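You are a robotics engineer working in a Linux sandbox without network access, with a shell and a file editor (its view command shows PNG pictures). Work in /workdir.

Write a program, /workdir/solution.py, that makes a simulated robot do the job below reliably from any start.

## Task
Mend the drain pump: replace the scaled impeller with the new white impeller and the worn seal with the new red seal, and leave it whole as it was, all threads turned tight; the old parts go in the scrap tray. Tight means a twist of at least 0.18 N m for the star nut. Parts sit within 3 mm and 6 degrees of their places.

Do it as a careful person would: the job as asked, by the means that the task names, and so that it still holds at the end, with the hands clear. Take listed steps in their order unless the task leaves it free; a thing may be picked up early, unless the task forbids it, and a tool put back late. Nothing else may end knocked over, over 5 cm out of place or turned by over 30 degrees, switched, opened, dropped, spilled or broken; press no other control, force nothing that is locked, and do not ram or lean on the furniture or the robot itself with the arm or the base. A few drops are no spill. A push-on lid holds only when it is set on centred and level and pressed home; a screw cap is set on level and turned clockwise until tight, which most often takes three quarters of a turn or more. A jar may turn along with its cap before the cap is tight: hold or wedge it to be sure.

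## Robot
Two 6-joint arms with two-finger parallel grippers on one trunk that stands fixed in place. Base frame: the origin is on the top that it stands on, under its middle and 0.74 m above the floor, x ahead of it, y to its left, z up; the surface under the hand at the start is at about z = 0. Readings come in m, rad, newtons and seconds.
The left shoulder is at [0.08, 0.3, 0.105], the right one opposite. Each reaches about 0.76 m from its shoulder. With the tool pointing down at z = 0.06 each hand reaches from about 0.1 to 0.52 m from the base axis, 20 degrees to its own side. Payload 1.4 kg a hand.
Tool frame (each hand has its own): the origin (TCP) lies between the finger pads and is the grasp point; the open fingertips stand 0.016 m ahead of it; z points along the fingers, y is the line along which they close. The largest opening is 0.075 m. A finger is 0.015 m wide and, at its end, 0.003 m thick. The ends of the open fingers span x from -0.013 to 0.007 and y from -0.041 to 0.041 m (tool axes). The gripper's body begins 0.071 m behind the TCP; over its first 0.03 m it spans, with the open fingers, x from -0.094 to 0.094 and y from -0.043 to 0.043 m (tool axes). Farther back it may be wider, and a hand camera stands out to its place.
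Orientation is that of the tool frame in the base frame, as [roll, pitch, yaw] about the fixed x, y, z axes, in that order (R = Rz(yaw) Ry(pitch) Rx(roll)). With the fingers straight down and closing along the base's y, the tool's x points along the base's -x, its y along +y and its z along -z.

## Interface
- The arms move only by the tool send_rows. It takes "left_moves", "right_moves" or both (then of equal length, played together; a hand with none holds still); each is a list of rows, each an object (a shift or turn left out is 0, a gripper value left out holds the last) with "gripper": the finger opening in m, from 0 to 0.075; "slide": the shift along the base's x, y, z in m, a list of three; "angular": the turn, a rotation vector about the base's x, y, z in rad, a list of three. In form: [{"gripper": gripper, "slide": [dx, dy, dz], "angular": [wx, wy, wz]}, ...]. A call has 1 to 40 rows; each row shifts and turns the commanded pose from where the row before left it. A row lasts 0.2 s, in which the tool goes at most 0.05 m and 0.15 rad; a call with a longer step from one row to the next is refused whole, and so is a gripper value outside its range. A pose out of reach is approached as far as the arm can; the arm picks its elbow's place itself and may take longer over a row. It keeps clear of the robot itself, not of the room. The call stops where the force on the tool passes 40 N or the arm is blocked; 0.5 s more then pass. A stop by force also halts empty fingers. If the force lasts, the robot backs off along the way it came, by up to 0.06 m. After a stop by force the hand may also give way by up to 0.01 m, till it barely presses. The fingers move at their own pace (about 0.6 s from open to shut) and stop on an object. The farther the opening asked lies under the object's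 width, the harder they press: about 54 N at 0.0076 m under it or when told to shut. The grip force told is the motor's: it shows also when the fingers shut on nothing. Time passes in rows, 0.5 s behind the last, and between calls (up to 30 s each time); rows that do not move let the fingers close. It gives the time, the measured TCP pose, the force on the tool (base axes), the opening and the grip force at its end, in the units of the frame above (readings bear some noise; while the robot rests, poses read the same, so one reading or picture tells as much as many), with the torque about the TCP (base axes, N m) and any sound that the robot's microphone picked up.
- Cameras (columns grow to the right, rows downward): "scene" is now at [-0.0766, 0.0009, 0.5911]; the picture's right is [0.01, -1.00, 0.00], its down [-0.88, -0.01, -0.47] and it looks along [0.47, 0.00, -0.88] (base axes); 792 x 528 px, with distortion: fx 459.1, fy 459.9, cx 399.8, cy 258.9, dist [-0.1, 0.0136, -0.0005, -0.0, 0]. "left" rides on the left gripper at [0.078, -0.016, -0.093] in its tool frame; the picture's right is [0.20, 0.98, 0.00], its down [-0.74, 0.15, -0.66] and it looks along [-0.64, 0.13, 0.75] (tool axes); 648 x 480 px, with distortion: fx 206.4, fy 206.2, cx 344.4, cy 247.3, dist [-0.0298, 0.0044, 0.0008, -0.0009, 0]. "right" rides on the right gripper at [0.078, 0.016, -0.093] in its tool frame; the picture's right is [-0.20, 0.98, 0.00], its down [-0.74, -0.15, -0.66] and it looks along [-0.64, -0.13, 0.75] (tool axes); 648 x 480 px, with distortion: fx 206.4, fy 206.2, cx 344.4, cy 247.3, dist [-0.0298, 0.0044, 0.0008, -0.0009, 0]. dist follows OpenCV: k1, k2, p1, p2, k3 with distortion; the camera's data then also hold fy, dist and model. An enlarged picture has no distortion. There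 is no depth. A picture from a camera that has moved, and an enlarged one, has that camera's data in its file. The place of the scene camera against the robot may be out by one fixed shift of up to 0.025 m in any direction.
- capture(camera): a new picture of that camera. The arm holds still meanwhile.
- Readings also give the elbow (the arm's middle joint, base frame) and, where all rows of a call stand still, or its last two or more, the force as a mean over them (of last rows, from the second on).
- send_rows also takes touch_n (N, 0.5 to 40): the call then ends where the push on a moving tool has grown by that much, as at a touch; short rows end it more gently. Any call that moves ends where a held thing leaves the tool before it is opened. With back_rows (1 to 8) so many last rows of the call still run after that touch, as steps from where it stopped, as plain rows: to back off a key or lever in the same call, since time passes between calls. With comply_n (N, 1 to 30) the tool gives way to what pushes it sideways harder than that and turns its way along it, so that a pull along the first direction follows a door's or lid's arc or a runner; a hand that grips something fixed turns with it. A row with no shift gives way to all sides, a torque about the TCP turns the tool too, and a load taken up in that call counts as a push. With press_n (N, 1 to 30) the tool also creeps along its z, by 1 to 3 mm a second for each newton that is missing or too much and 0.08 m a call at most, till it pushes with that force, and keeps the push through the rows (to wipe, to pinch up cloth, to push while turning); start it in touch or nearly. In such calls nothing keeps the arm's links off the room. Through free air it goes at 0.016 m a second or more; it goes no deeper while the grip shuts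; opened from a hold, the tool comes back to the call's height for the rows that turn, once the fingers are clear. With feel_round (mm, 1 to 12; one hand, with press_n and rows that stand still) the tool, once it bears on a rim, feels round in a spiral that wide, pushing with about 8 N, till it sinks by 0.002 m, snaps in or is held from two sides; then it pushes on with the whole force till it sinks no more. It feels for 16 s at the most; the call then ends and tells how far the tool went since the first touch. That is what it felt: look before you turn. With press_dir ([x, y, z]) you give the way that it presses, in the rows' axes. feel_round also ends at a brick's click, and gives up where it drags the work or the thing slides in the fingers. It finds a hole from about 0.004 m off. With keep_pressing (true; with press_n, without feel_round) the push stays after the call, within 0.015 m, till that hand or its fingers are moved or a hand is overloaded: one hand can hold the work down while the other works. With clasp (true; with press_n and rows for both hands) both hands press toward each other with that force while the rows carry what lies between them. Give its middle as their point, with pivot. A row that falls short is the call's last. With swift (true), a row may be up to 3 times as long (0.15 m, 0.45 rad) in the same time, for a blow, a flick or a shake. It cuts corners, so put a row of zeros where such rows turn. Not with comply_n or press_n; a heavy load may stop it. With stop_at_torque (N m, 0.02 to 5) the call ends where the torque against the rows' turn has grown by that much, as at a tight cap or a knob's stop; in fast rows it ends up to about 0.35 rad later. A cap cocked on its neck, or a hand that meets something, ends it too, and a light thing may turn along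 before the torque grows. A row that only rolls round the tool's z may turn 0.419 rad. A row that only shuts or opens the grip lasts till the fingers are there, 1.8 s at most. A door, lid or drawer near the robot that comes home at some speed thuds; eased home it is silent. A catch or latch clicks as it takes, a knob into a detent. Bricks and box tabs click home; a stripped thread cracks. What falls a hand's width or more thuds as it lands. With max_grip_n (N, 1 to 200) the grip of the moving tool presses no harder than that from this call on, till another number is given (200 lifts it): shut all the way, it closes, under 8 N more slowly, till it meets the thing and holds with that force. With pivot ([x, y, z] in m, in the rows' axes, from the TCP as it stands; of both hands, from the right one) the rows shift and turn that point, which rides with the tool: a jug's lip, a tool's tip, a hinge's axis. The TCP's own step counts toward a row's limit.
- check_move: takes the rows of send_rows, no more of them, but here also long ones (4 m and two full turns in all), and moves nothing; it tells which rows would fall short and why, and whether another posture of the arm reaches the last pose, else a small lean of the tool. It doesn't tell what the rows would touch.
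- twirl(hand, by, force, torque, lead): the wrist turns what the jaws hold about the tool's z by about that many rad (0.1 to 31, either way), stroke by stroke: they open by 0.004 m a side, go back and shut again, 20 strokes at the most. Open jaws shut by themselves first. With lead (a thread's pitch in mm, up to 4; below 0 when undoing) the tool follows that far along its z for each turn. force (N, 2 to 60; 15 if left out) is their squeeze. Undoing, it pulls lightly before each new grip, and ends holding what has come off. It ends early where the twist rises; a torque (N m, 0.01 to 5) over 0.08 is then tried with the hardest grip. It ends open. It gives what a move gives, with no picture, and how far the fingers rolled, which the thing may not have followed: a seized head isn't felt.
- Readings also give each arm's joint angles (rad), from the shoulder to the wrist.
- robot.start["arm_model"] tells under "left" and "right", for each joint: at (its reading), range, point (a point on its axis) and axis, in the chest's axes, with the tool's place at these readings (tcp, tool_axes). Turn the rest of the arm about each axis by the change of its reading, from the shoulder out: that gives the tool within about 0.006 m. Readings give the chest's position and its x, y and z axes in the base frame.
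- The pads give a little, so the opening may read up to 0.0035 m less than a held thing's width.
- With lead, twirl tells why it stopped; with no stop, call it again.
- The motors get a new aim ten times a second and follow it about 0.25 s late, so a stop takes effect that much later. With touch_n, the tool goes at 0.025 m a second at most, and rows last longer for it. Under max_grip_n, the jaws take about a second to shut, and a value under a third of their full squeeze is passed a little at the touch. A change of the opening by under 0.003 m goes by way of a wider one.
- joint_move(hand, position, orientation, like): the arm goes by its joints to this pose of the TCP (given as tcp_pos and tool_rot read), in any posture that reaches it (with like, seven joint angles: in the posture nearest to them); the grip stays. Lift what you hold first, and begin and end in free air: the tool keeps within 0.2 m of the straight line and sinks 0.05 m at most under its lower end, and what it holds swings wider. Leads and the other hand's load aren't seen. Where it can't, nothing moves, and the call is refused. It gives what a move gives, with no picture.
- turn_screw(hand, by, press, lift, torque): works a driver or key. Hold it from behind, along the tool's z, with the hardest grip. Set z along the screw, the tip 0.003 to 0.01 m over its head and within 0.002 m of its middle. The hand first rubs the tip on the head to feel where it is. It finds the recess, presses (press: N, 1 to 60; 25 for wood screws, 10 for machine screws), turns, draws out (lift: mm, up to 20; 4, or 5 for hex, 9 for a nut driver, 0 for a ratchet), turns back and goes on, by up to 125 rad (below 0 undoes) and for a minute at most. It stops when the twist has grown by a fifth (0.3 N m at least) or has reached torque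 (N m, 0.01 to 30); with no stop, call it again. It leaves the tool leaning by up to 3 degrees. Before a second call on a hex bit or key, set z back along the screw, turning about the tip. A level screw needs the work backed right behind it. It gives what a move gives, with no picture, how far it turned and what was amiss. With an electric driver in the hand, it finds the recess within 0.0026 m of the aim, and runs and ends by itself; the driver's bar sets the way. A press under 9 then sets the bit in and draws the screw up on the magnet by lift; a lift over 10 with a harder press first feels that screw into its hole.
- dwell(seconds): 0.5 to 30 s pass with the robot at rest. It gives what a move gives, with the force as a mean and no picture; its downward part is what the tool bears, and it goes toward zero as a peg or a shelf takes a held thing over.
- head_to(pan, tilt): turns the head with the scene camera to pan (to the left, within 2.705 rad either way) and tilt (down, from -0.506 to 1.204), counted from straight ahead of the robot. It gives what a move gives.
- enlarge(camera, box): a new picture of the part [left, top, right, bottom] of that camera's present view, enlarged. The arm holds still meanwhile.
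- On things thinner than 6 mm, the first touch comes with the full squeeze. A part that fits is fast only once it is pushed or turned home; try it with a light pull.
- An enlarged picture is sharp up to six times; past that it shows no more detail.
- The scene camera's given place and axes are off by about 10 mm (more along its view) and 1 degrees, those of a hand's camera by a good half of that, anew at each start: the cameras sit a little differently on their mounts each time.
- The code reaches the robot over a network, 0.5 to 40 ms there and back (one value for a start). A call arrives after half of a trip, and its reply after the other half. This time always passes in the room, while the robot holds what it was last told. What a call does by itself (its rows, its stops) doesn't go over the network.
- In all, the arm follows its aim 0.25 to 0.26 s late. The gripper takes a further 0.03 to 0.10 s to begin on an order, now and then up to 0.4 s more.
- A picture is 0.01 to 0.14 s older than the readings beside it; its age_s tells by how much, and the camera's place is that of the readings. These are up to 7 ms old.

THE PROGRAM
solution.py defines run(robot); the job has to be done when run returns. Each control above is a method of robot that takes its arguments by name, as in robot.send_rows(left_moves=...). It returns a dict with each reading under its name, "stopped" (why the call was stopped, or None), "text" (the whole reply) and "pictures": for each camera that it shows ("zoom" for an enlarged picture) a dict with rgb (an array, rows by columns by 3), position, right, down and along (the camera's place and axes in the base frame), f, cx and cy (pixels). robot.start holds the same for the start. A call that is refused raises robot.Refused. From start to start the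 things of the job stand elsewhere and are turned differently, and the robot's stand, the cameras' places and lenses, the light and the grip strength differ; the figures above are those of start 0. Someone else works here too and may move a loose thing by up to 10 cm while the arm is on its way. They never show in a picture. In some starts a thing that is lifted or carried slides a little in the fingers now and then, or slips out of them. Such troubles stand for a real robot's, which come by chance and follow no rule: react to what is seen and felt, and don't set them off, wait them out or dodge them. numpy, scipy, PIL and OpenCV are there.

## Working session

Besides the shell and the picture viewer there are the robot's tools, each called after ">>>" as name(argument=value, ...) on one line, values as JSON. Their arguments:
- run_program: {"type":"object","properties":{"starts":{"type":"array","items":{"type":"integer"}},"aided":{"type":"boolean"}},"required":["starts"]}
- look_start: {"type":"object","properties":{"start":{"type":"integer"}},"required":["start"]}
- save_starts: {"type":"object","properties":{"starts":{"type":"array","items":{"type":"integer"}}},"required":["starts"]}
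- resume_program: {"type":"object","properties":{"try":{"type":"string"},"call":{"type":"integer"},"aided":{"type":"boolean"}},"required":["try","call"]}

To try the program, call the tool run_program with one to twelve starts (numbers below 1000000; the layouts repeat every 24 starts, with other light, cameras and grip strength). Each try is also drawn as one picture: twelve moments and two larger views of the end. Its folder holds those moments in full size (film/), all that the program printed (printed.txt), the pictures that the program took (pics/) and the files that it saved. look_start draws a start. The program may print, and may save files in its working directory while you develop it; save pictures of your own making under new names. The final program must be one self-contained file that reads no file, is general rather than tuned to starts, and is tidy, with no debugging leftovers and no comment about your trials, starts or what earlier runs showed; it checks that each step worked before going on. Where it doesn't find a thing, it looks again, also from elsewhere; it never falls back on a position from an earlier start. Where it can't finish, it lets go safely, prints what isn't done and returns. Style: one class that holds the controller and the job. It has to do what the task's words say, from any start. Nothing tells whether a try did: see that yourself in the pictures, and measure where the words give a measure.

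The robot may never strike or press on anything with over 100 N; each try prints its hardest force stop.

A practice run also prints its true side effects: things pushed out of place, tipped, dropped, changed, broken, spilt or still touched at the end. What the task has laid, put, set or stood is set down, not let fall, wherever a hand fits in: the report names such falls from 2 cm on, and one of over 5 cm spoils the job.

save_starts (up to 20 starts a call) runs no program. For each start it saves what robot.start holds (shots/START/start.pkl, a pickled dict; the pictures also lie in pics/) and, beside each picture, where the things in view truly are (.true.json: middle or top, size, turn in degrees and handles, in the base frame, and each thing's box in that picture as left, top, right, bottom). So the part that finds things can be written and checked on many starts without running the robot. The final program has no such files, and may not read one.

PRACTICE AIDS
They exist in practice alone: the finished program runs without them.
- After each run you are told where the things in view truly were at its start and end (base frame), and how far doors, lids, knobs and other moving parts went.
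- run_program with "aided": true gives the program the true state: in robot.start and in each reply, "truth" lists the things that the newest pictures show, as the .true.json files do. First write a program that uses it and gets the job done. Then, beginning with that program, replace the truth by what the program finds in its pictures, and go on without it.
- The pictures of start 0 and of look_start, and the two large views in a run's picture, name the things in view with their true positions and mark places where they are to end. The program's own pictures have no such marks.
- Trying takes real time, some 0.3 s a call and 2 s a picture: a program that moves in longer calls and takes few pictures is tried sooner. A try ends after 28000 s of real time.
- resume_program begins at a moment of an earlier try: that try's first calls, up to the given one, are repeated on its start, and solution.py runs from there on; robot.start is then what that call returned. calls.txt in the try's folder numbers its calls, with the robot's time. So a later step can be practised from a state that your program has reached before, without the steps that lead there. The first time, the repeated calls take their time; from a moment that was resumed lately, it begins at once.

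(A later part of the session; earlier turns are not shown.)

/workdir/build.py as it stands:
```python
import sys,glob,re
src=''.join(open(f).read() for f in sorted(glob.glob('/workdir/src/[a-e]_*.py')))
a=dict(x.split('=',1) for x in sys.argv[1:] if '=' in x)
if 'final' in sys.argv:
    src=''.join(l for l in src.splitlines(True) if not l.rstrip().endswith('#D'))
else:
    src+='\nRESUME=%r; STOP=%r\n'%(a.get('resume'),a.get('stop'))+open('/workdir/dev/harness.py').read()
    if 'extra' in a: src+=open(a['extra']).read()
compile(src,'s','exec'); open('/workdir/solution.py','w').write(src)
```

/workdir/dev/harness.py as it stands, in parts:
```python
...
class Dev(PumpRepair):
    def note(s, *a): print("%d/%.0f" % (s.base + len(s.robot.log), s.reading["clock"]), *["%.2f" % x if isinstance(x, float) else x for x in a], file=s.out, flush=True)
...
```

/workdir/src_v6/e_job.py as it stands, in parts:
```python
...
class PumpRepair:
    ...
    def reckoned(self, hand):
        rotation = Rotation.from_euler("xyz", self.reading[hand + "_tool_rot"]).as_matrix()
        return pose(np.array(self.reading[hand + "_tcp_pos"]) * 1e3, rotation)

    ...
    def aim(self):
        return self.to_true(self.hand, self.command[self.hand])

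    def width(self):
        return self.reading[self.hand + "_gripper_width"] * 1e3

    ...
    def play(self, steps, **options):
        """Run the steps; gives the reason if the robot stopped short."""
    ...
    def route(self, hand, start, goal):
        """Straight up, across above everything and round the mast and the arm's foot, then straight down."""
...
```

>>> run_program(starts=[48,49,50,51,52,53,54,55,56,57], aided=true)

```text
start 48: the program ran to its end; ended at 1163 s after 743 calls; force stops 0; side effects: none; picture: runs/020_start48/film.png
truly, at the start (base frame, m): white impeller middle [0.254, -0.384, 0.027], turned 33.0 degrees; red seal middle [0.315, -0.257, 0.021], turned -66.0 degrees; pump housing middle [0.167, 0.0, 0.091], turned -90.0 degrees; clamp ring middle [0.2, 0.0, 0.097], turned -90.0 degrees; star nut middle [0.243, 0.0, 0.105], turned -90.0 degrees; star nut middle [0.156, 0.05, 0.105], turned -90.0 degrees; star nut middle [0.156, -0.05, 0.105], turned -90.0 degrees; worn seal middle [0.185, 0.0, 0.058], turned -90.0 degrees; scrap top [0.262, 0.326, 0.004], turned -112.0 degrees; scrap tray middle [0.262, 0.326, 0.015], turned -112.0 degrees; spares block middle [0.302, -0.228, 0.011], turned -66.0 degrees; bench meter middle [0.49, -0.46, 0.045], turned -90.0 degrees; second bench meter range knob middle [0.363, -0.521, 0.05], turned to 0.0 degrees (shut 0.0, open 180.0); pump leaflet middle [0.486, 0.123, 0.133], turned -83.0 degrees
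truly, at the end (base frame, m): red seal middle [0.185, 0.001, 0.058], turned -66.0 degrees; pump housing middle [0.166, 0.0, 0.091], turned -90.0 degrees; clamp ring middle [0.199, 0.0, 0.097], turned -90.0 degrees; star nut middle [0.243, 0.0, 0.105], turned -47.0 degrees; star nut middle [0.156, 0.05, 0.105], turned -29.0 degrees; star nut middle [0.156, -0.05, 0.105], turned -50.0 degrees; scaled impeller middle [0.249, 0.3, 0.031], turned -22.0 degrees; worn seal middle [0.274, 0.359, 0.007], turned -51.0 degrees; scrap top [0.258, 0.331, 0.004], turned -112.0 degrees; second bench meter range knob middle [0.363, -0.521, 0.05], turned to 0.0 degrees (shut 0.0, open 180.0); scrap tray middle [0.258, 0.331, 0.015], turned -112.0 degrees; bench meter middle [0.49, -0.46, 0.045], turned -90.0 degrees; spares block middle [0.302, -0.226, 0.011], turned -66.0 degrees; door lock middle [0.135, -0.895, 0.01], turned -82.0 degrees; notebook middle [0.505, -0.744, 0.007], turned -95.0 degrees
truly, parts that move: second bench meter range knob turns from 0 (shut) to 180 (open) degrees: 0 at the start, 0 to 0 on the way, 0 at the end

start 49: the program ran to its end; ended at 1127 s after 719 calls; force stops 0; side effects: none; picture: runs/020_start49/film.png
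truly, at the start (base frame, m): white impeller middle [0.279, -0.328, 0.027], turned 86.0 degrees; red seal middle [0.188, -0.499, 0.021], turned -57.0 degrees; pump housing middle [0.167, -0.15, 0.091], turned -90.0 degrees; clamp ring middle [0.2, -0.15, 0.097], turned -90.0 degrees; star nut middle [0.243, -0.15, 0.105], turned -90.0 degrees; star nut middle [0.156, -0.1, 0.105], turned -90.0 degrees; star nut middle [0.156, -0.2, 0.105], turned -90.0 degrees; worn seal middle [0.185, -0.15, 0.058], turned -90.0 degrees; scrap top [0.236, 0.103, 0.004], turned -79.0 degrees; spares block middle [0.17, -0.472, 0.011], turned -57.0 degrees; pump leaflet middle [0.45, -0.07, 0.133], turned -94.0 degrees; scrap tray middle [0.236, 0.103, 0.015], turned -79.0 degrees; bench meter middle [0.49, -0.61, 0.045], turned -90.0 degrees; second bench meter range knob middle [0.363, -0.671, 0.05], turned to 0.0 degrees (shut 0.0, open 180.0)
truly, at the end (base frame, m): red seal middle [0.185, -0.15, 0.058], turned 1.0 degrees; pump housing middle [0.166, -0.15, 0.091], turned -90.0 degrees; clamp ring middle [0.199, -0.15, 0.097], turned -90.0 degrees; star nut middle [0.243, -0.15, 0.105], turned -84.0 degrees; star nut middle [0.156, -0.1, 0.105], turned -47.0 degrees; star nut middle [0.156, -0.2, 0.105], turned -37.0 degrees; scaled impeller middle [0.231, 0.14, 0.031], turned -72.0 degrees; worn seal middle [0.244, 0.078, 0.007], turned -14.0 degrees; scrap top [0.236, 0.103, 0.004], turned -79.0 degrees; spares block middle [0.17, -0.472, 0.011], turned -57.0 degrees; second bench meter range knob middle [0.363, -0.671, 0.05], turned to 0.0 degrees (shut 0.0, open 180.0); bench meter middle [0.49, -0.61, 0.045], turned -90.0 degrees; scrap tray middle [0.236, 0.103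, 0.015], turned -79.0 degrees
truly, parts that move: second bench meter range knob turns from 0 (shut) to 180 (open) degrees: 0 at the start, 0 to 0 on the way, 0 at the end

start 50: the program ran to its end; ended at 1114 s after 736 calls; force stops 0; side effects: none; picture: runs/020_start50/film.png
truly, at the start (base frame, m): white impeller middle [0.098, -0.123, 0.027], turned -106.0 degrees; red seal middle [0.29, -0.078, 0.021], turned -67.0 degrees; pump housing middle [0.167, 0.15, 0.091], turned -90.0 degrees; clamp ring middle [0.2, 0.15, 0.097], turned -90.0 degrees; star nut middle [0.243, 0.15, 0.105], turned -90.0 degrees; star nut middle [0.156, 0.2, 0.105], turned -90.0 degrees; star nut middle [0.156, 0.1, 0.105], turned -90.0 degrees; second bench meter range knob middle [0.363, -0.371, 0.05], turned to 0.0 degrees (shut 0.0, open 180.0); bench meter middle [0.49, -0.31, 0.045], turned -90.0 degrees; pump leaflet middle [0.488, 0.155, 0.133], turned -83.0 degrees; spares block middle [0.277, -0.048, 0.011], turned -67.0 degrees; notebook middle [0.505, -0.594, 0.007], turned -95.0 degrees; scrap tray middle [0.23, 0.477, 0.015], turned -54.0 degrees
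truly, at the end (base frame, m): red seal middle [0.185, 0.15, 0.058], turned 99.0 degrees; pump housing middle [0.166, 0.149, 0.091], turned -90.0 degrees; clamp ring middle [0.2, 0.15, 0.097], turned -91.0 degrees; star nut middle [0.243, 0.15, 0.105], turned -58.0 degrees; star nut middle [0.156, 0.2, 0.105], turned -78.0 degrees; star nut middle [0.156, 0.1, 0.105], turned -2.0 degrees; worn seal middle [0.242, 0.451, 0.007], turned -47.0 degrees; scrap top [0.227, 0.481, 0.004], turned -54.0 degrees; scrap tray middle [0.227, 0.481, 0.015], turned -54.0 degrees; second bench meter range knob middle [0.363, -0.371, 0.05], turned to 0.0 degrees (shut 0.0, open 180.0); door lock middle [0.135, -0.745, 0.01], turned -82.0 degrees; notebook middle [0.505, -0.594, 0.007], turned -95.0 degrees; bench meter middle [0.49, -0.31, 0.045], turned -90.0 degrees; brown mailer left inner wall middle [0.097, -0.86, 0.002], turned to 0.0 degrees (shut 90.0, open 0.0); brown mailer left wall top middle [0.097, -0.894, 0.002], turned to 0.0 degrees (shut 90.0, open 0.0)
truly, parts that move: second bench meter range knob turns from 0 (shut) to 180 (open) degrees: 0 at the start, 0 to 0 on the way, 0 at the end; brown mailer left inner wall turns from 90 (shut) to 0 (open) degrees: 0 at the start, 0 to 0 on the way, 0 at the end; brown mailer left wall top turns from 90 (shut) to 0 (open) degrees: 0 at the start, 0 to 0 on the way, 0 at the end

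start 51: the program ran to its end; ended at 1094 s after 724 calls; force stops 0; side effects: none; picture: runs/020_start51/film.png
truly, at the start (base frame, m): white impeller middle [0.313, 0.27, 0.027], turned -107.0 degrees; red seal middle [0.305, -0.081, 0.021], turned -57.0 degrees; pump housing middle [0.167, 0.15, 0.091], turned -90.0 degrees; clamp ring middle [0.2, 0.15, 0.097], turned -90.0 degrees; star nut middle [0.243, 0.15, 0.105], turned -90.0 degrees; star nut middle [0.156, 0.2, 0.105], turned -90.0 degrees; star nut middle [0.156, 0.1, 0.105], turned -90.0 degrees; worn seal middle [0.185, 0.15, 0.058], turned -90.0 degrees; scrap top [0.133, 0.499, 0.004], turned -63.0 degrees; second bench meter range knob middle [0.363, -0.37, 0.05], turned to 0.0 degrees (shut 0.0, open 180.0); pump leaflet middle [0.486, 0.27, 0.133], turned -92.0 degrees; bench meter middle [0.49, -0.31, 0.045], turned -90.0 degrees; spares block middle [0.288, -0.054, 0.011], turned -57.0 degrees; notebook middle [0.505, -0.594, 0.007], turned -95.0 degrees; scrap tray middle [0.133, 0.499, 0.015], turned -63.0 degrees
truly, at the end (base frame, m): white impeller middle [0.185, 0.15, 0.053], turned -63.0 degrees; red seal middle [0.185, 0.15, 0.058], turned 80.0 degrees; pump housing middle [0.166, 0.151, 0.091], turned -90.0 degrees; clamp ring middle [0.2, 0.151, 0.097], turned -90.0 degrees; star nut middle [0.243, 0.15, 0.105], turned 6.0 degrees; star nut middle [0.156, 0.2, 0.105], turned -40.0 degrees; star nut middle [0.156, 0.1, 0.105], turned -7.0 degrees; scaled impeller middle [0.114, 0.533, 0.031], turned 42.0 degrees; worn seal middle [0.147, 0.476, 0.007], turned -28.0 degrees; scrap top [0.128, 0.501, 0.004], turned -64.0 degrees; scrap tray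 middle [0.128, 0.501, 0.015], turned -64.0 degrees; second bench meter range knob middle [0.363, -0.37, 0.05], turned to 0.0 degrees (shut 0.0, open 180.0); door lock middle [0.135, -0.745, 0.01], turned -82.0 degrees; notebook middle [0.505, -0.594, 0.007], turned -95.0 degrees; bench meter middle [0.49, -0.31, 0.045], turned -90.0 degrees; pump leaflet middle [0.486, 0.27, 0.133], turned -92.0 degrees
truly, parts that move: second bench meter range knob turns from 0 (shut) to 180 (open) degrees: 0 at the start, 0 to 0 on the way, 0 at the end; brown mailer left inner wall turns from 90 (shut) to 0 (open) degrees: 0 at the start, 0 to 0 on the way, 0 at the end

start 52: the program ran to its end; ended at 1160 s after 761 calls; force stops 0; side effects: none; picture: runs/020_start52/film.png
truly, at the start (base frame, m): white impeller middle [0.289, -0.167, 0.027], turned -168.0 degrees; red seal middle [0.131, -0.517, 0.021], turned -111.0 degrees; pump housing middle [0.167, -0.15, 0.091], turned -90.0 degrees; clamp ring middle [0.2, -0.15, 0.097], turned -90.0 degrees; star nut middle [0.243, -0.15, 0.105], turned -90.0 degrees; star nut middle [0.156, -0.1, 0.105], turned -90.0 degrees; star nut middle [0.156, -0.2, 0.105], turned -90.0 degrees; worn seal middle [0.185, -0.15, 0.058], turned -90.0 degrees; scrap top [0.234, 0.171, 0.004], turned -126.0 degrees; pump leaflet middle [0.505, -0.152, 0.133], turned -91.0 degrees; scrap tray middle [0.234, 0.171, 0.015], turned -126.0 degrees; bench meter middle [0.49, -0.61, 0.045], turned -90.0 degrees; spares block middle [0.143, -0.487, 0.011], turned -111.0 degrees; second bench meter range knob middle [0.363, -0.671, 0.05], turned to 0.0 degrees (shut 0.0, open 180.0)
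truly, at the end (base frame, m): red seal middle [0.185, -0.15, 0.058], turned -28.0 degrees; pump housing middle [0.167, -0.15, 0.091], turned -90.0 degrees; clamp ring middle [0.199, -0.15, 0.097], turned -90.0 degrees; star nut middle [0.243, -0.15, 0.105], turned 3.0 degrees; star nut middle [0.156, -0.1, 0.105], turned 117.0 degrees; star nut middle [0.156, -0.2, 0.105], turned -85.0 degrees; scaled impeller middle [0.224, 0.136, 0.02], turned -3.0 degrees; worn seal middle [0.252, 0.196, 0.007], turned 119.0 degrees; scrap top [0.232, 0.174, 0.004], turned -126.0 degrees; spares block middle [0.144, -0.486, 0.011], turned -111.0 degrees; second bench meter range knob middle [0.363, -0.671, 0.05], turned to 0.0 degrees (shut 0.0, open 180.0); bench meter middle [0.49, -0.61, 0.045], turned -90.0 degrees; scrap tray middle [0.232, 0.174, 0.015], turned -126.0 degrees
truly, parts that move: second bench meter range knob turns from 0 (shut) to 180 (open) degrees: 0 at the start, 0 to 0 on the way, 0 at the end

start 53: the program ran to its end; ended at 1099 s after 726 calls; force stops 0; side effects: none; picture: runs/020_start53/film.png
truly, at the start (base frame, m): white impeller middle [0.393, -0.246, 0.027], turned 154.0 degrees; red seal middle [0.156, -0.172, 0.021], turned -123.0 degrees; pump housing middle [0.167, 0.05, 0.091], turned -90.0 degrees; clamp ring middle [0.2, 0.05, 0.097], turned -90.0 degrees; star nut middle [0.243, 0.05, 0.105], turned -90.0 degrees; star nut middle [0.156, 0.1, 0.105], turned -90.0 degrees; star nut middle [0.156, 0.0, 0.105], turned -90.0 degrees; worn seal middle [0.185, 0.05, 0.058], turned -90.0 degrees; scrap top [0.26, 0.36, 0.004], turned -64.0 degrees; bench meter middle [0.49, -0.41, 0.045], turned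 -90.0 degrees; scrap tray middle [0.26, 0.36, 0.015], turned -64.0 degrees; second bench meter range knob middle [0.363, -0.471, 0.05], turned to 0.0 degrees (shut 0.0, open 180.0); pump leaflet middle [0.503, 0.092, 0.133], turned -94.0 degrees; spares block middle [0.173, -0.145, 0.011], turned -123.0 degrees; notebook middle [0.505, -0.694, 0.007], turned -95.0 degrees
truly, at the end (base frame, m): red seal middle [0.186, 0.05, 0.058], turned 130.0 degrees; pump housing middle [0.167, 0.05, 0.091], turned -90.0 degrees; clamp ring middle [0.2, 0.05, 0.097], turned -90.0 degrees; star nut middle [0.243, 0.05, 0.105], turned -64.0 degrees; star nut middle [0.156, 0.1, 0.105], turned -13.0 degrees; star nut middle [0.156, 0.0, 0.105], turned -39.0 degrees; scaled impeller middle [0.244, 0.399, 0.031], turned 2.0 degrees; worn seal middle [0.274, 0.341, 0.007], turned -57.0 degrees; scrap top [0.257, 0.365, 0.004], turned -64.0 degrees; second bench meter range knob middle [0.363, -0.471, 0.05], turned to 0.0 degrees (shut 0.0, open 180.0); scrap tray middle [0.257, 0.365, 0.015], turned -64.0 degrees; bench meter middle [0.49, -0.41, 0.045], turned -90.0 degrees; door lock middle [0.135, -0.845, 0.01], turned -82.0 degrees; spares block middle [0.174, -0.146, 0.011], turned -123.0 degrees; notebook middle [0.505, -0.694, 0.007], turned -95.0 degrees
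truly, parts that move: second bench meter range knob turns from 0 (shut) to 180 (open) degrees: 0 at the start, 0 to 0 on the way, 0 at the end

start 54: the program ran to its end; ended at 1139 s after 723 calls; force stops 0; side effects: none; picture: runs/020_start54/film.png
truly, at the start (base frame, m): white impeller middle [0.211, -0.193, 0.027], turned 50.0 degrees; red seal middle [0.262, -0.423, 0.021], turned -102.0 degrees; pump housing middle [0.167, -0.05, 0.091], turned -90.0 degrees; clamp ring middle [0.2, -0.05, 0.097], turned -90.0 degrees; star nut middle [0.243, -0.05, 0.105], turned -90.0 degrees; star nut middle [0.156, 0.0, 0.105], turned -90.0 degrees; star nut middle [0.156, -0.1, 0.105], turned -90.0 degrees; scrap top [0.288, 0.243, 0.004], turned -103.0 degrees; scrap tray middle [0.288, 0.243, 0.015], turned -103.0 degrees; spares block middle [0.269, -0.392, 0.011], turned -102.0 degrees; bench meter middle [0.49, -0.51, 0.045], turned -90.0 degrees; second bench meter range knob middle [0.363, -0.571, 0.05], turned to 0.0 degrees (shut 0.0, open 180.0); pump leaflet middle [0.482, 0.004, 0.133], turned -90.0 degrees
truly, at the end (base frame, m): red seal middle [0.185, -0.05, 0.058], turned 6.0 degrees; pump housing middle [0.167, -0.05, 0.091], turned -90.0 degrees; clamp ring middle [0.2, -0.051, 0.097], turned -90.0 degrees; star nut middle [0.243, -0.05, 0.105], turned -86.0 degrees; star nut middle [0.156, 0.0, 0.105], turned -37.0 degrees; star nut middle [0.156, -0.1, 0.105], turned -50.0 degrees; scaled impeller middle [0.28, 0.212, 0.031], turned -41.0 degrees; worn seal middle [0.294, 0.274, 0.007], turned -175.0 degrees; scrap top [0.283, 0.244, 0.004], turned -102.0 degrees; spares block middle [0.271, -0.391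, 0.011], turned -101.0 degrees; second bench meter range knob middle [0.363, -0.571, 0.05], turned to 0.0 degrees (shut 0.0, open 180.0); scrap tray middle [0.283, 0.244, 0.015], turned -102.0 degrees; bench meter middle [0.49, -0.51, 0.045], turned -90.0 degrees
truly, parts that move: second bench meter range knob turns from 0 (shut) to 180 (open) degrees: 0 at the start, 0 to 0 on the way, 0 at the end

start 55: the program ran to its end; ended at 1072 s after 694 calls; force stops 0; side effects: none; picture: runs/020_start55/film.png
truly, at the start (base frame, m): white impeller middle [0.182, -0.186, 0.027], turned -109.0 degrees; red seal middle [0.112, -0.076, 0.021], turned -121.0 degrees; pump housing middle [0.167, 0.15, 0.091], turned -90.0 degrees; clamp ring middle [0.2, 0.15, 0.097], turned -90.0 degrees; star nut middle [0.243, 0.15, 0.105], turned -90.0 degrees; star nut middle [0.156, 0.2, 0.105], turned -90.0 degrees; star nut middle [0.156, 0.1, 0.105], turned -90.0 degrees; worn seal middle [0.185, 0.15, 0.058], turned -90.0 degrees; scrap top [0.217, 0.376, 0.004], turned -75.0 degrees; second bench meter range knob middle [0.363, -0.371, 0.05], turned to 0.0 degrees (shut 0.0, open 180.0); bench meter middle [0.49, -0.31, 0.045], turned -90.0 degrees; scrap tray middle [0.217, 0.376, 0.015], turned -75.0 degrees; pump leaflet middle [0.462, 0.148, 0.133], turned -90.0 degrees; notebook middle [0.505, -0.594, 0.007], turned -95.0 degrees; spares block middle [0.128, -0.049, 0.011], turned -121.0 degrees
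truly, at the end (base frame, m): red seal middle [0.185, 0.15, 0.058], turned -33.0 degrees; pump housing middle [0.166, 0.151, 0.091], turned -90.0 degrees; clamp ring middle [0.199, 0.15, 0.097], turned -90.0 degrees; star nut middle [0.243, 0.15, 0.105], turned -67.0 degrees; star nut middle [0.156, 0.2, 0.105], turned -36.0 degrees; star nut middle [0.156, 0.1, 0.105], turned -43.0 degrees; scaled impeller middle [0.205, 0.417, 0.031], turned 0.0 degrees; worn seal middle [0.226, 0.357, 0.007], turned -67.0 degrees; scrap top [0.214, 0.383, 0.004], turned -75.0 degrees; scrap tray middle [0.214, 0.383, 0.015], turned -75.0 degrees; second bench meter range knob middle [0.363, -0.371, 0.05], turned to 0.0 degrees (shut 0.0, open 180.0); door lock middle [0.135, -0.745, 0.01], turned -82.0 degrees; notebook middle [0.505, -0.594, 0.007], turned -95.0 degrees; bench meter middle [0.49, -0.31, 0.045], turned -90.0 degrees; brown mailer left inner wall middle [0.097, -0.86, 0.002], turned to 0.0 degrees (shut 90.0, open 0.0); brown mailer left wall top middle [0.097, -0.894, 0.002], turned to 0.0 degrees (shut 90.0, open 0.0)
truly, parts that move: second bench meter range knob turns from 0 (shut) to 180 (open) degrees: 0 at the start, 0 to 0 on the way, 0 at the end; brown mailer left inner wall turns from 90 (shut) to 0 (open) degrees: 0 at the start, 0 to 0 on the way, 0 at the end; brown mailer left wall top turns from 90 (shut) to 0 (open) degrees: 0 at the start, 0 to 0 on the way, 0 at the end

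start 56: the program ran to its end; ended at 1078 s after 699 calls; force stops 0; side effects: none; picture: runs/020_start56/film.png
truly, at the start (base frame, m): white impeller middle [0.232, -0.35, 0.027], turned 138.0 degrees; red seal middle [0.148, -0.53, 0.021], turned -64.0 degrees; pump housing middle [0.167, -0.15, 0.091], turned -90.0 degrees; clamp ring middle [0.2, -0.15, 0.097], turned -90.0 degrees; star nut middle [0.243, -0.15, 0.105], turned -90.0 degrees; star nut middle [0.156, -0.1, 0.105], turned -90.0 degrees; star nut middle [0.156, -0.2, 0.105], turned -90.0 degrees; scrap top [0.162, 0.104, 0.004], turned -62.0 degrees; pump leaflet middle [0.472, -0.174, 0.133], turned -94.0 degrees; spares block middle [0.134, -0.501, 0.011], turned -64.0 degrees; scrap tray middle [0.162, 0.104, 0.015], turned -62.0 degrees; bench meter middle [0.49, -0.61, 0.045], turned -90.0 degrees; second bench meter range knob middle [0.363, -0.671, 0.05], turned to 0.0 degrees (shut 0.0, open 180.0)
truly, at the end (base frame, m): red seal middle [0.185, -0.15, 0.058], turned 13.0 degrees; pump housing middle [0.167, -0.15, 0.091], turned -90.0 degrees; clamp ring middle [0.199, -0.151, 0.097], turned -91.0 degrees; star nut middle [0.243, -0.15, 0.105], turned -42.0 degrees; star nut middle [0.156, -0.1, 0.105], turned 4.0 degrees; star nut middle [0.156, -0.2, 0.105], turned -89.0 degrees; scaled impeller middle [0.147, 0.137, 0.031], turned -171.0 degrees; worn seal middle [0.179, 0.077, 0.007], turned -25.0 degrees; scrap top [0.162, 0.104, 0.004], turned -62.0 degrees; spares block middle [0.134, -0.501, 0.011], turned -64.0 degrees; second bench meter range knob middle [0.363, -0.671, 0.05], turned to 0.0 degrees (shut 0.0, open 180.0); bench meter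 middle [0.49, -0.61, 0.045], turned -90.0 degrees; scrap tray middle [0.162, 0.104, 0.015], turned -62.0 degrees; pump leaflet middle [0.472, -0.174, 0.133], turned -94.0 degrees
truly, parts that move: second bench meter range knob turns from 0 (shut) to 180 (open) degrees: 0 at the start, 0 to 0 on the way, 0 at the end

start 57: the program ran to its end; ended at 1057 s after 707 calls; force stops 0; side effects: none; picture: runs/020_start57/film.png
truly, at the start (base frame, m): white impeller middle [0.308, 0.279, 0.027], turned 97.0 degrees; red seal middle [0.171, -0.149, 0.021], turned -59.0 degrees; pump housing middle [0.167, 0.15, 0.091], turned -90.0 degrees; clamp ring middle [0.2, 0.15, 0.097], turned -90.0 degrees; star nut middle [0.243, 0.15, 0.105], turned -90.0 degrees; star nut middle [0.156, 0.2, 0.105], turned -90.0 degrees; star nut middle [0.156, 0.1, 0.105], turned -90.0 degrees; worn seal middle [0.185, 0.15, 0.058], turned -90.0 degrees; scrap top [0.198, 0.503, 0.004], turned -112.0 degrees; second bench meter range knob middle [0.363, -0.371, 0.05], turned to 0.0 degrees (shut 0.0, open 180.0); bench meter middle [0.49, -0.31, 0.045], turned -90.0 degrees; pump leaflet middle [0.509, 0.097, 0.133], turned -92.0 degrees; scrap tray middle [0.198, 0.503, 0.015], turned -112.0 degrees; spares block middle [0.154, -0.122, 0.011], turned -59.0 degrees; notebook middle [0.505, -0.594, 0.007], turned -95.0 degrees
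truly, at the end (base frame, m): white impeller middle [0.185, 0.15, 0.053], turned 51.0 degrees; red seal middle [0.186, 0.15, 0.058], turned -68.0 degrees; pump housing middle [0.167, 0.15, 0.091], turned -90.0 degrees; clamp ring middle [0.199, 0.151, 0.097], turned -90.0 degrees; star nut middle [0.243, 0.15, 0.105], turned -43.0 degrees; star nut middle [0.156, 0.2, 0.105], turned -4.0 degrees; star nut middle [0.156, 0.1, 0.105], turned -48.0 degrees; scrap tray middle [0.194, 0.506, 0.015], turned -111.0 degrees; second bench meter range knob middle [0.363, -0.371, 0.05], turned to 0.0 degrees (shut 0.0, open 180.0); door lock middle [0.135, -0.745, 0.01], turned -82.0 degrees; notebook middle [0.505, -0.594, 0.007], turned -95.0 degrees; bench meter middle [0.49, -0.31, 0.045], turned -90.0 degrees; brown mailer left inner wall middle [0.097, -0.86, 0.002], turned to 0.0 degrees (shut 90.0, open 0.0); spares block middle [0.154, -0.122, 0.011], turned -59.0 degrees; brown mailer left wall top middle [0.097, -0.894, 0.002], turned to 0.0 degrees (shut 90.0, open 0.0)
truly, parts that move: second bench meter range knob turns from 0 (shut) to 180 (open) degrees: 0 at the start, 0 to 0 on the way, 0 at the end; brown mailer left inner wall turns from 90 (shut) to 0 (open) degrees: 0 at the start, 0 to 0 on the way, 0 at the end; brown mailer left wall top turns from 90 (shut) to 0 (open) degrees: 0 at the start, 0 to 0 on the way, 0 at the end
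```

```bash
cd /workdir; cat dev/m.sh; dev/m.sh 020 3 60 | cut -c1-220; for r in runs/020_*; do echo $r $(grep -c "tighten" $r/out.txt) $(grep "tighten " $r/out.txt | grep -v ==== | awk '{print $3,$5,$8}' | tr '\n' ' ') $(tail -1 $r/out.txt) $(cat $r/printed.txt | head -2); done
```

```text
#!/bin/bash
# mishaps with context: m.sh run [ctx] [max]
for r in /workdir/runs/$1*; do echo "## $(basename $r) $(tail -1 $r/out.txt)"; grep -v "pump q0.[789]" $r/out.txt | grep -B${2:-3} -m${3:-2} -E "MISHAP|GIVE UP|Traceback" | sed -e 's/np.float64(\([-0-9]*\.[0-9][0-9]\)[0-9e-]*)/\1/g' -e 's/LookupError//' -e 's/  */ /g' | cut -c1-190; done
## 020_start48 743/1163 END real 1990
## 020_start49 719/1127 END real 1972
416/656 standing q0.96 [-0.4 0.5 -0.3 -0.4 0.3 0. ]
419/660 held q0.97 moved [ 0.1 -0.5 0.4 -0.5 0.4 -0. ]
421/663 short stopped in row 8 (right hand): the held thing left the tool; the commanded pose is now the measured one stopped in row 8 (right hand): the held thing left the tool; the command
421/663 MISHAP ('a part slipped out of the fingers') 
## 020_start50 736/1114 END real 2022
## 020_start51 724/1094 END real 1923
## 020_start52 761/1160 END real 2058
290/512 plan scaled impeller left -21.8 [-0. -0.3 -0. ]
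297/527 held q0.74 moved [ 1.1 -0.5 1.3 -0.1 -0.6 0.1]
299/530 short stopped in row 9 (left hand): the held thing left the tool; the commanded pose is now the measured one stopped in row 9 (left hand): the held thing left the tool; the commanded
299/530 MISHAP ('a part slipped out of the fingers') 
## 020_start53 726/1099 END real 1978
## 020_start54 723/1139 END real 1987
427/662 plan clamp ring right -14.6 [ 0. 0. 0.]
429/671 relocate clamp ring 0.811024 [-0.8 -4.3 -0.7] TRUE [160, -520, 9] yaw 139.0 tilt 0
431/676 standing q0.11 [-2.3 9.6 4.1 0. -0. 0.2]
431/676 MISHAP ('the clamp ring is not where it was') 
## 020_start55 694/1072 END real 1860
## 020_start56 699/1078 END real 1853
## 020_start57 707/1057 END real 1874
runs/020_start48 6 True 0.67 0.0] True 0.68 -0.01] True 0.78 -0.02] 743/1163 END real 1990
runs/020_start49 6 True 0.71 0.07] True 0.66 0.0] True 0.75 0.03] 719/1127 END real 1972
runs/020_start50 6 True 0.85 0.01] True 0.70 0.03] True 0.77 -0.03] 736/1114 END real 2022
runs/020_start51 6 True 0.57 -0.04] True 0.62 -0.08] True 0.72 -0.03] 724/1094 END real 1923
runs/020_start52 6 True 0.69 -0.04] True 0.68 -0.02] True 0.76 -0.01] 761/1160 END real 2058
runs/020_start53 6 True 0.61 -0.05] True 0.65 -0.03] True 0.74 0.05] 726/1099 END real 1978
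runs/020_start54 6 True 0.70 -0.03] True 0.68 -0.03] True 0.72 0.01] 723/1139 END real 1987
runs/020_start55 6 True 0.80 0.04] True 0.66 -0.01] True 0.67 -0.02] 694/1072 END real 1860
runs/020_start56 6 True 0.63 -0.01] True 0.60 0.05] True 0.73 -0.02] 699/1078 END real 1853
runs/020_start57 6 True 0.72 0.0] True 0.65 0.01] True 0.70 -0.02] 707/1057 END real 1874
```

```bash
cd /workdir && cat > dev/chk.py <<'E'
import pickle,sys,glob,numpy as np
for d in sorted(glob.glob('/workdir/runs/'+sys.argv[1]+'*')):
    L=pickle.load(open(d+'/log.pkl','rb')); last={}
    for l in L:
        for t in l['truth'] or []:
            if 'centre' in t: last[t['name']]=t
    c=lambda n: np.array(last[n]['centre'])*1e3
    tr=last['scrap tray']; a=np.radians(tr['yaw']); R=np.array([[np.cos(a),np.sin(a)],[-np.sin(a),np.cos(a)]])
    F=max(np.linalg.norm(l['r'].get(h+'_ft_force',[0])) for l in L for h in('left','right'))
    print(d[-11:],'white',c('white impeller').round(),last['white impeller']['tilt'],'seal',c('red seal').round(),*[(n[:4],(R@(c(n)-c('scrap tray'))[:2]).round().tolist(),round(c(n)[2]),last[n]['tilt']) for n in('scaled impeller','worn seal')],'Fmax %.0f'%F)
E
python3 dev/chk.py 020; grep -v "pump q0.[789]" runs/020_start52/out.txt | sed -n '/scrap the scaled/,/fit the white/p' | cut -c1-200; grep -v "pump q0.[789]" runs/020_start49/out.txt | awk -F/ '$1>=412 && $1<=460' | cut -c1-200
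```

```text
020_start48 white [185.   0.  53.] 0 seal [185.   1.  58.] ('scal', [32.0, 3.0], 31, 0) ('worn', [-32.0, 4.0], 7, 0) Fmax 11
020_start49 white [ 186. -150.   53.] 0 seal [ 185. -150.   58.] ('scal', [-37.0, 2.0], 31, 0) ('worn', [26.0, 3.0], 7, 0) Fmax 13
020_start50 white [185. 150.  53.] 0 seal [185. 150.  58.] ('scal', [-35.0, 2.0], 31, 0) ('worn', [33.0, -5.0], 7, 0) Fmax 13
020_start51 white [185. 150.  53.] 0 seal [185. 150.  58.] ('scal', [-35.0, 1.0], 31, 0) ('worn', [31.0, 6.0], 7, 0) Fmax 15
020_start52 white [ 186. -150.   53.] 0 seal [ 185. -150.   58.] ('scal', [35.0, 16.0], 20, 74) ('worn', [-30.0, 3.0], 7, 0) Fmax 12
020_start53 white [185.  50.  53.] 0 seal [186.  50.  58.] ('scal', [-36.0, 3.0], 31, 0) ('worn', [29.0, 5.0], 7, 0) Fmax 13
020_start54 white [185. -50.  53.] 0 seal [185. -50.  58.] ('scal', [32.0, 4.0], 31, 0) ('worn', [-32.0, 5.0], 7, 0) Fmax 13
020_start55 white [185. 150.  53.] 0 seal [185. 150.  58.] ('scal', [-35.0, 0.0], 31, 0) ('worn', [28.0, 5.0], 7, 0) Fmax 13
020_start56 white [ 185. -151.   53.] 0 seal [ 185. -150.   58.] ('scal', [-36.0, 2.0], 31, 0) ('worn', [32.0, 2.0], 7, 0) Fmax 17
020_start57 white [185. 150.  53.] 0 seal [186. 150.  58.] ('scal', [31.0, 1.0], 31, 0) ('worn', [-31.0, 3.0], 7, 0) Fmax 12
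289/512 ===== scrap the scaled impeller
290/512 plan scaled impeller left -21.8 [-0.  -0.3 -0. ]
297/527 held q0.74 moved [ 1.1 -0.5  1.3 -0.1 -0.6  0.1]
299/530 short stopped in row 9 (left hand): the held thing left the tool; the commanded pose is now the measured one stopped in row 9 (left hand): the held thing left the tool; the commanded pose is n
299/530 MISHAP LookupError('a part slipped out of the fingers') 
305/547 fallen on seat 0.27 (np.float64(2.1596052087643223), np.float64(-1.70996925096847), np.float64(0.0622144264615555)) TRUE [194, -1, 17] yaw 95.0 tilt 74
306/547 relocate scaled impeller 0.00 None TRUE [194, -1, 17] yaw 95.0 tilt 74
308/547   way 0.72 q0.74 c1.00 lean 1.29>1.29 [ 204.6   22.2   10.5]
308/547   way 0.66 q0.51 c1.00 lean 2.30>2.16 [ 188.1   19.5   44.8]
308/547 search scaled impeller 0.6283047 [ 204.6   22.2   10.5]
309/547 plan scaled impeller right -37.6 [-0.   0.1  0. ]
312/557   way 0.69 q0.87 c1.00 lean 1.29>1.29 [ 203.4   22.3   12.2]
312/557 relocate scaled impeller 0.72108316 [-1.2  0.2  1.7] TRUE [194, -1, 17] yaw 95.0 tilt 74
314/561 standing q0.85 [-0.1 -0.6 -1.1 -0.1  0.2  0.2]
316/563 standing q0.86 [-0.6 -2.1 -1.2 -1.5  0.5 -1.6]
320/568 held q0.84 moved [-0.3  0.5 -1.5 -0.3  0.2  4.6]
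323/575 relocate scrap tray 0.9010827 [-8.8  1.1  2.6] TRUE [232, 174, 15] yaw -126.0 tilt 0
324/575 held q0.81 moved [ 0.   0.   0.1 -0.1 -0.1  0.2]
326/578 standing q1.00 [-1.2 -1.2 -1.1  0.  -0.3 -0.1]
333/584 set down scaled impeller [ 212.7  145.5    7.9] lag 5.3 [-0.2, 0.2, 2.5]
336/587 ===== fit the white impeller
412/648 relocate clamp ring 0.79962844 [ 2.5 -2.6 -3.1] TRUE [407, -417, 9] yaw -106.0 tilt 0
414/653 standing q0.97 [-0.5  0.1  1.  -0.4  0.1 -0. ]
416/656 standing q0.96 [-0.4  0.5 -0.3 -0.4  0.3  0. ]
419/660 held q0.97 moved [ 0.1 -0.5  0.4 -0.5  0.4 -0. ]
421/663 short stopped in row 8 (right hand): the held thing left the tool; the commanded pose is now the measured one stopped in row 8 (right hand): the held thing left the tool; the commanded pose is
421/663 MISHAP LookupError('a part slipped out of the fingers') 
425/666   way 0.79 q0.98 c1.00 lean 0.00>0.01 [ 394.2 -415.7   -1.6]
425/666   way 0.61 q0.52 c1.00 lean 3.14>3.09 [ 393.2 -419.1   15.2]
425/666   way 0.25 q0.98 c1.00 lean 0.00>0.01 [ 394.2 -415.7   -1.6]
425/666 relocate clamp ring 0.87540865 [  -0.9   -1.1 -139.7] TRUE [407, -419, 9] yaw -108.0 tilt 0
426/666 plan clamp ring right -17.5 [ 0.  0.  1.]
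429/674   way 0.71 q0.97 c1.00 lean 0.00>0.01 [ 392.6 -416.1   -1.6]
429/674   way 0.23 q0.97 c1.00 lean 0.00>0.01 [ 392.6 -416.1   -1.6]
429/674 relocate clamp ring 0.82054543 [-1.6 -0.4  0. ] TRUE [407, -419, 9] yaw -108.0 tilt 0
431/679 standing q0.95 [ 0.   0.6 -0.2 -0.5  0.5  0. ]
433/682 standing q0.96 [-0.2  0.4  0.2 -0.5  0.4 -0.1]
437/688 held q0.96 moved [ 0.1 -0.4  0.1 -0.5  0.5 -0. ]
441/693 held q0.92 moved [-0.   0.  -0.   0.   0.1  0. ]
441/693 line up 37.0 [-0.5  0.2 46.1  0.   0.5  0.3]
444/694 held q0.92 moved [-0.  -0.  -0.  -0.   0.1  0. ]
444/694 line up 37.0 [-0.1  0.2 36.8 -0.1  0.4  0.2]
```

```bash
cd /workdir && cat > dev/drop2.py <<'E'

_travel = Dev.travel
def _drop_travel(s, goal, opening=None):
    if "rng" not in s.__dict__: s.rng = np.random.default_rng(int(abs(sum(s.robot.start["left_tcp_pos"]) + sum(s.robot.start["right_ft_force"])) * 1e5) + SALT); s.tested = set()
    if s.held and s.past[-1] not in s.tested:
        s.tested.add(s.past[-1])
        if s.rng.random() < CHANCE.get(s.held, CHANCE[None]):
            steps = s.route(s.hand, s.aim(), goal)[:39]
            k = int(s.rng.integers(0, len(steps)))
            rows, last = s.rows(steps[:k + 5])
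            rows[k]["gripper"] = min(75, s.width() + 14) / 1e3
            s.note("TEST DROP", s.held, k, len(steps), steps[k][:3, 3])
            s.reading.update(s.robot.send_rows(**{s.hand + "_moves": rows})); s.command[s.hand] = s.reckoned(s.hand)
            s.play([0])
    return _travel(s, goal, opening)
Dev.travel = _drop_travel
E
(echo; echo "SALT=1; CHANCE={None:0.16,'housing':0.35,'clamp ring':0.25,'red seal':0.4,'worn seal':0.3,'white impeller':0.35}"; cat dev/drop2.py) > /tmp/d2.py; python3 build.py extra=/tmp/d2.py
```

```text
(no output)
```

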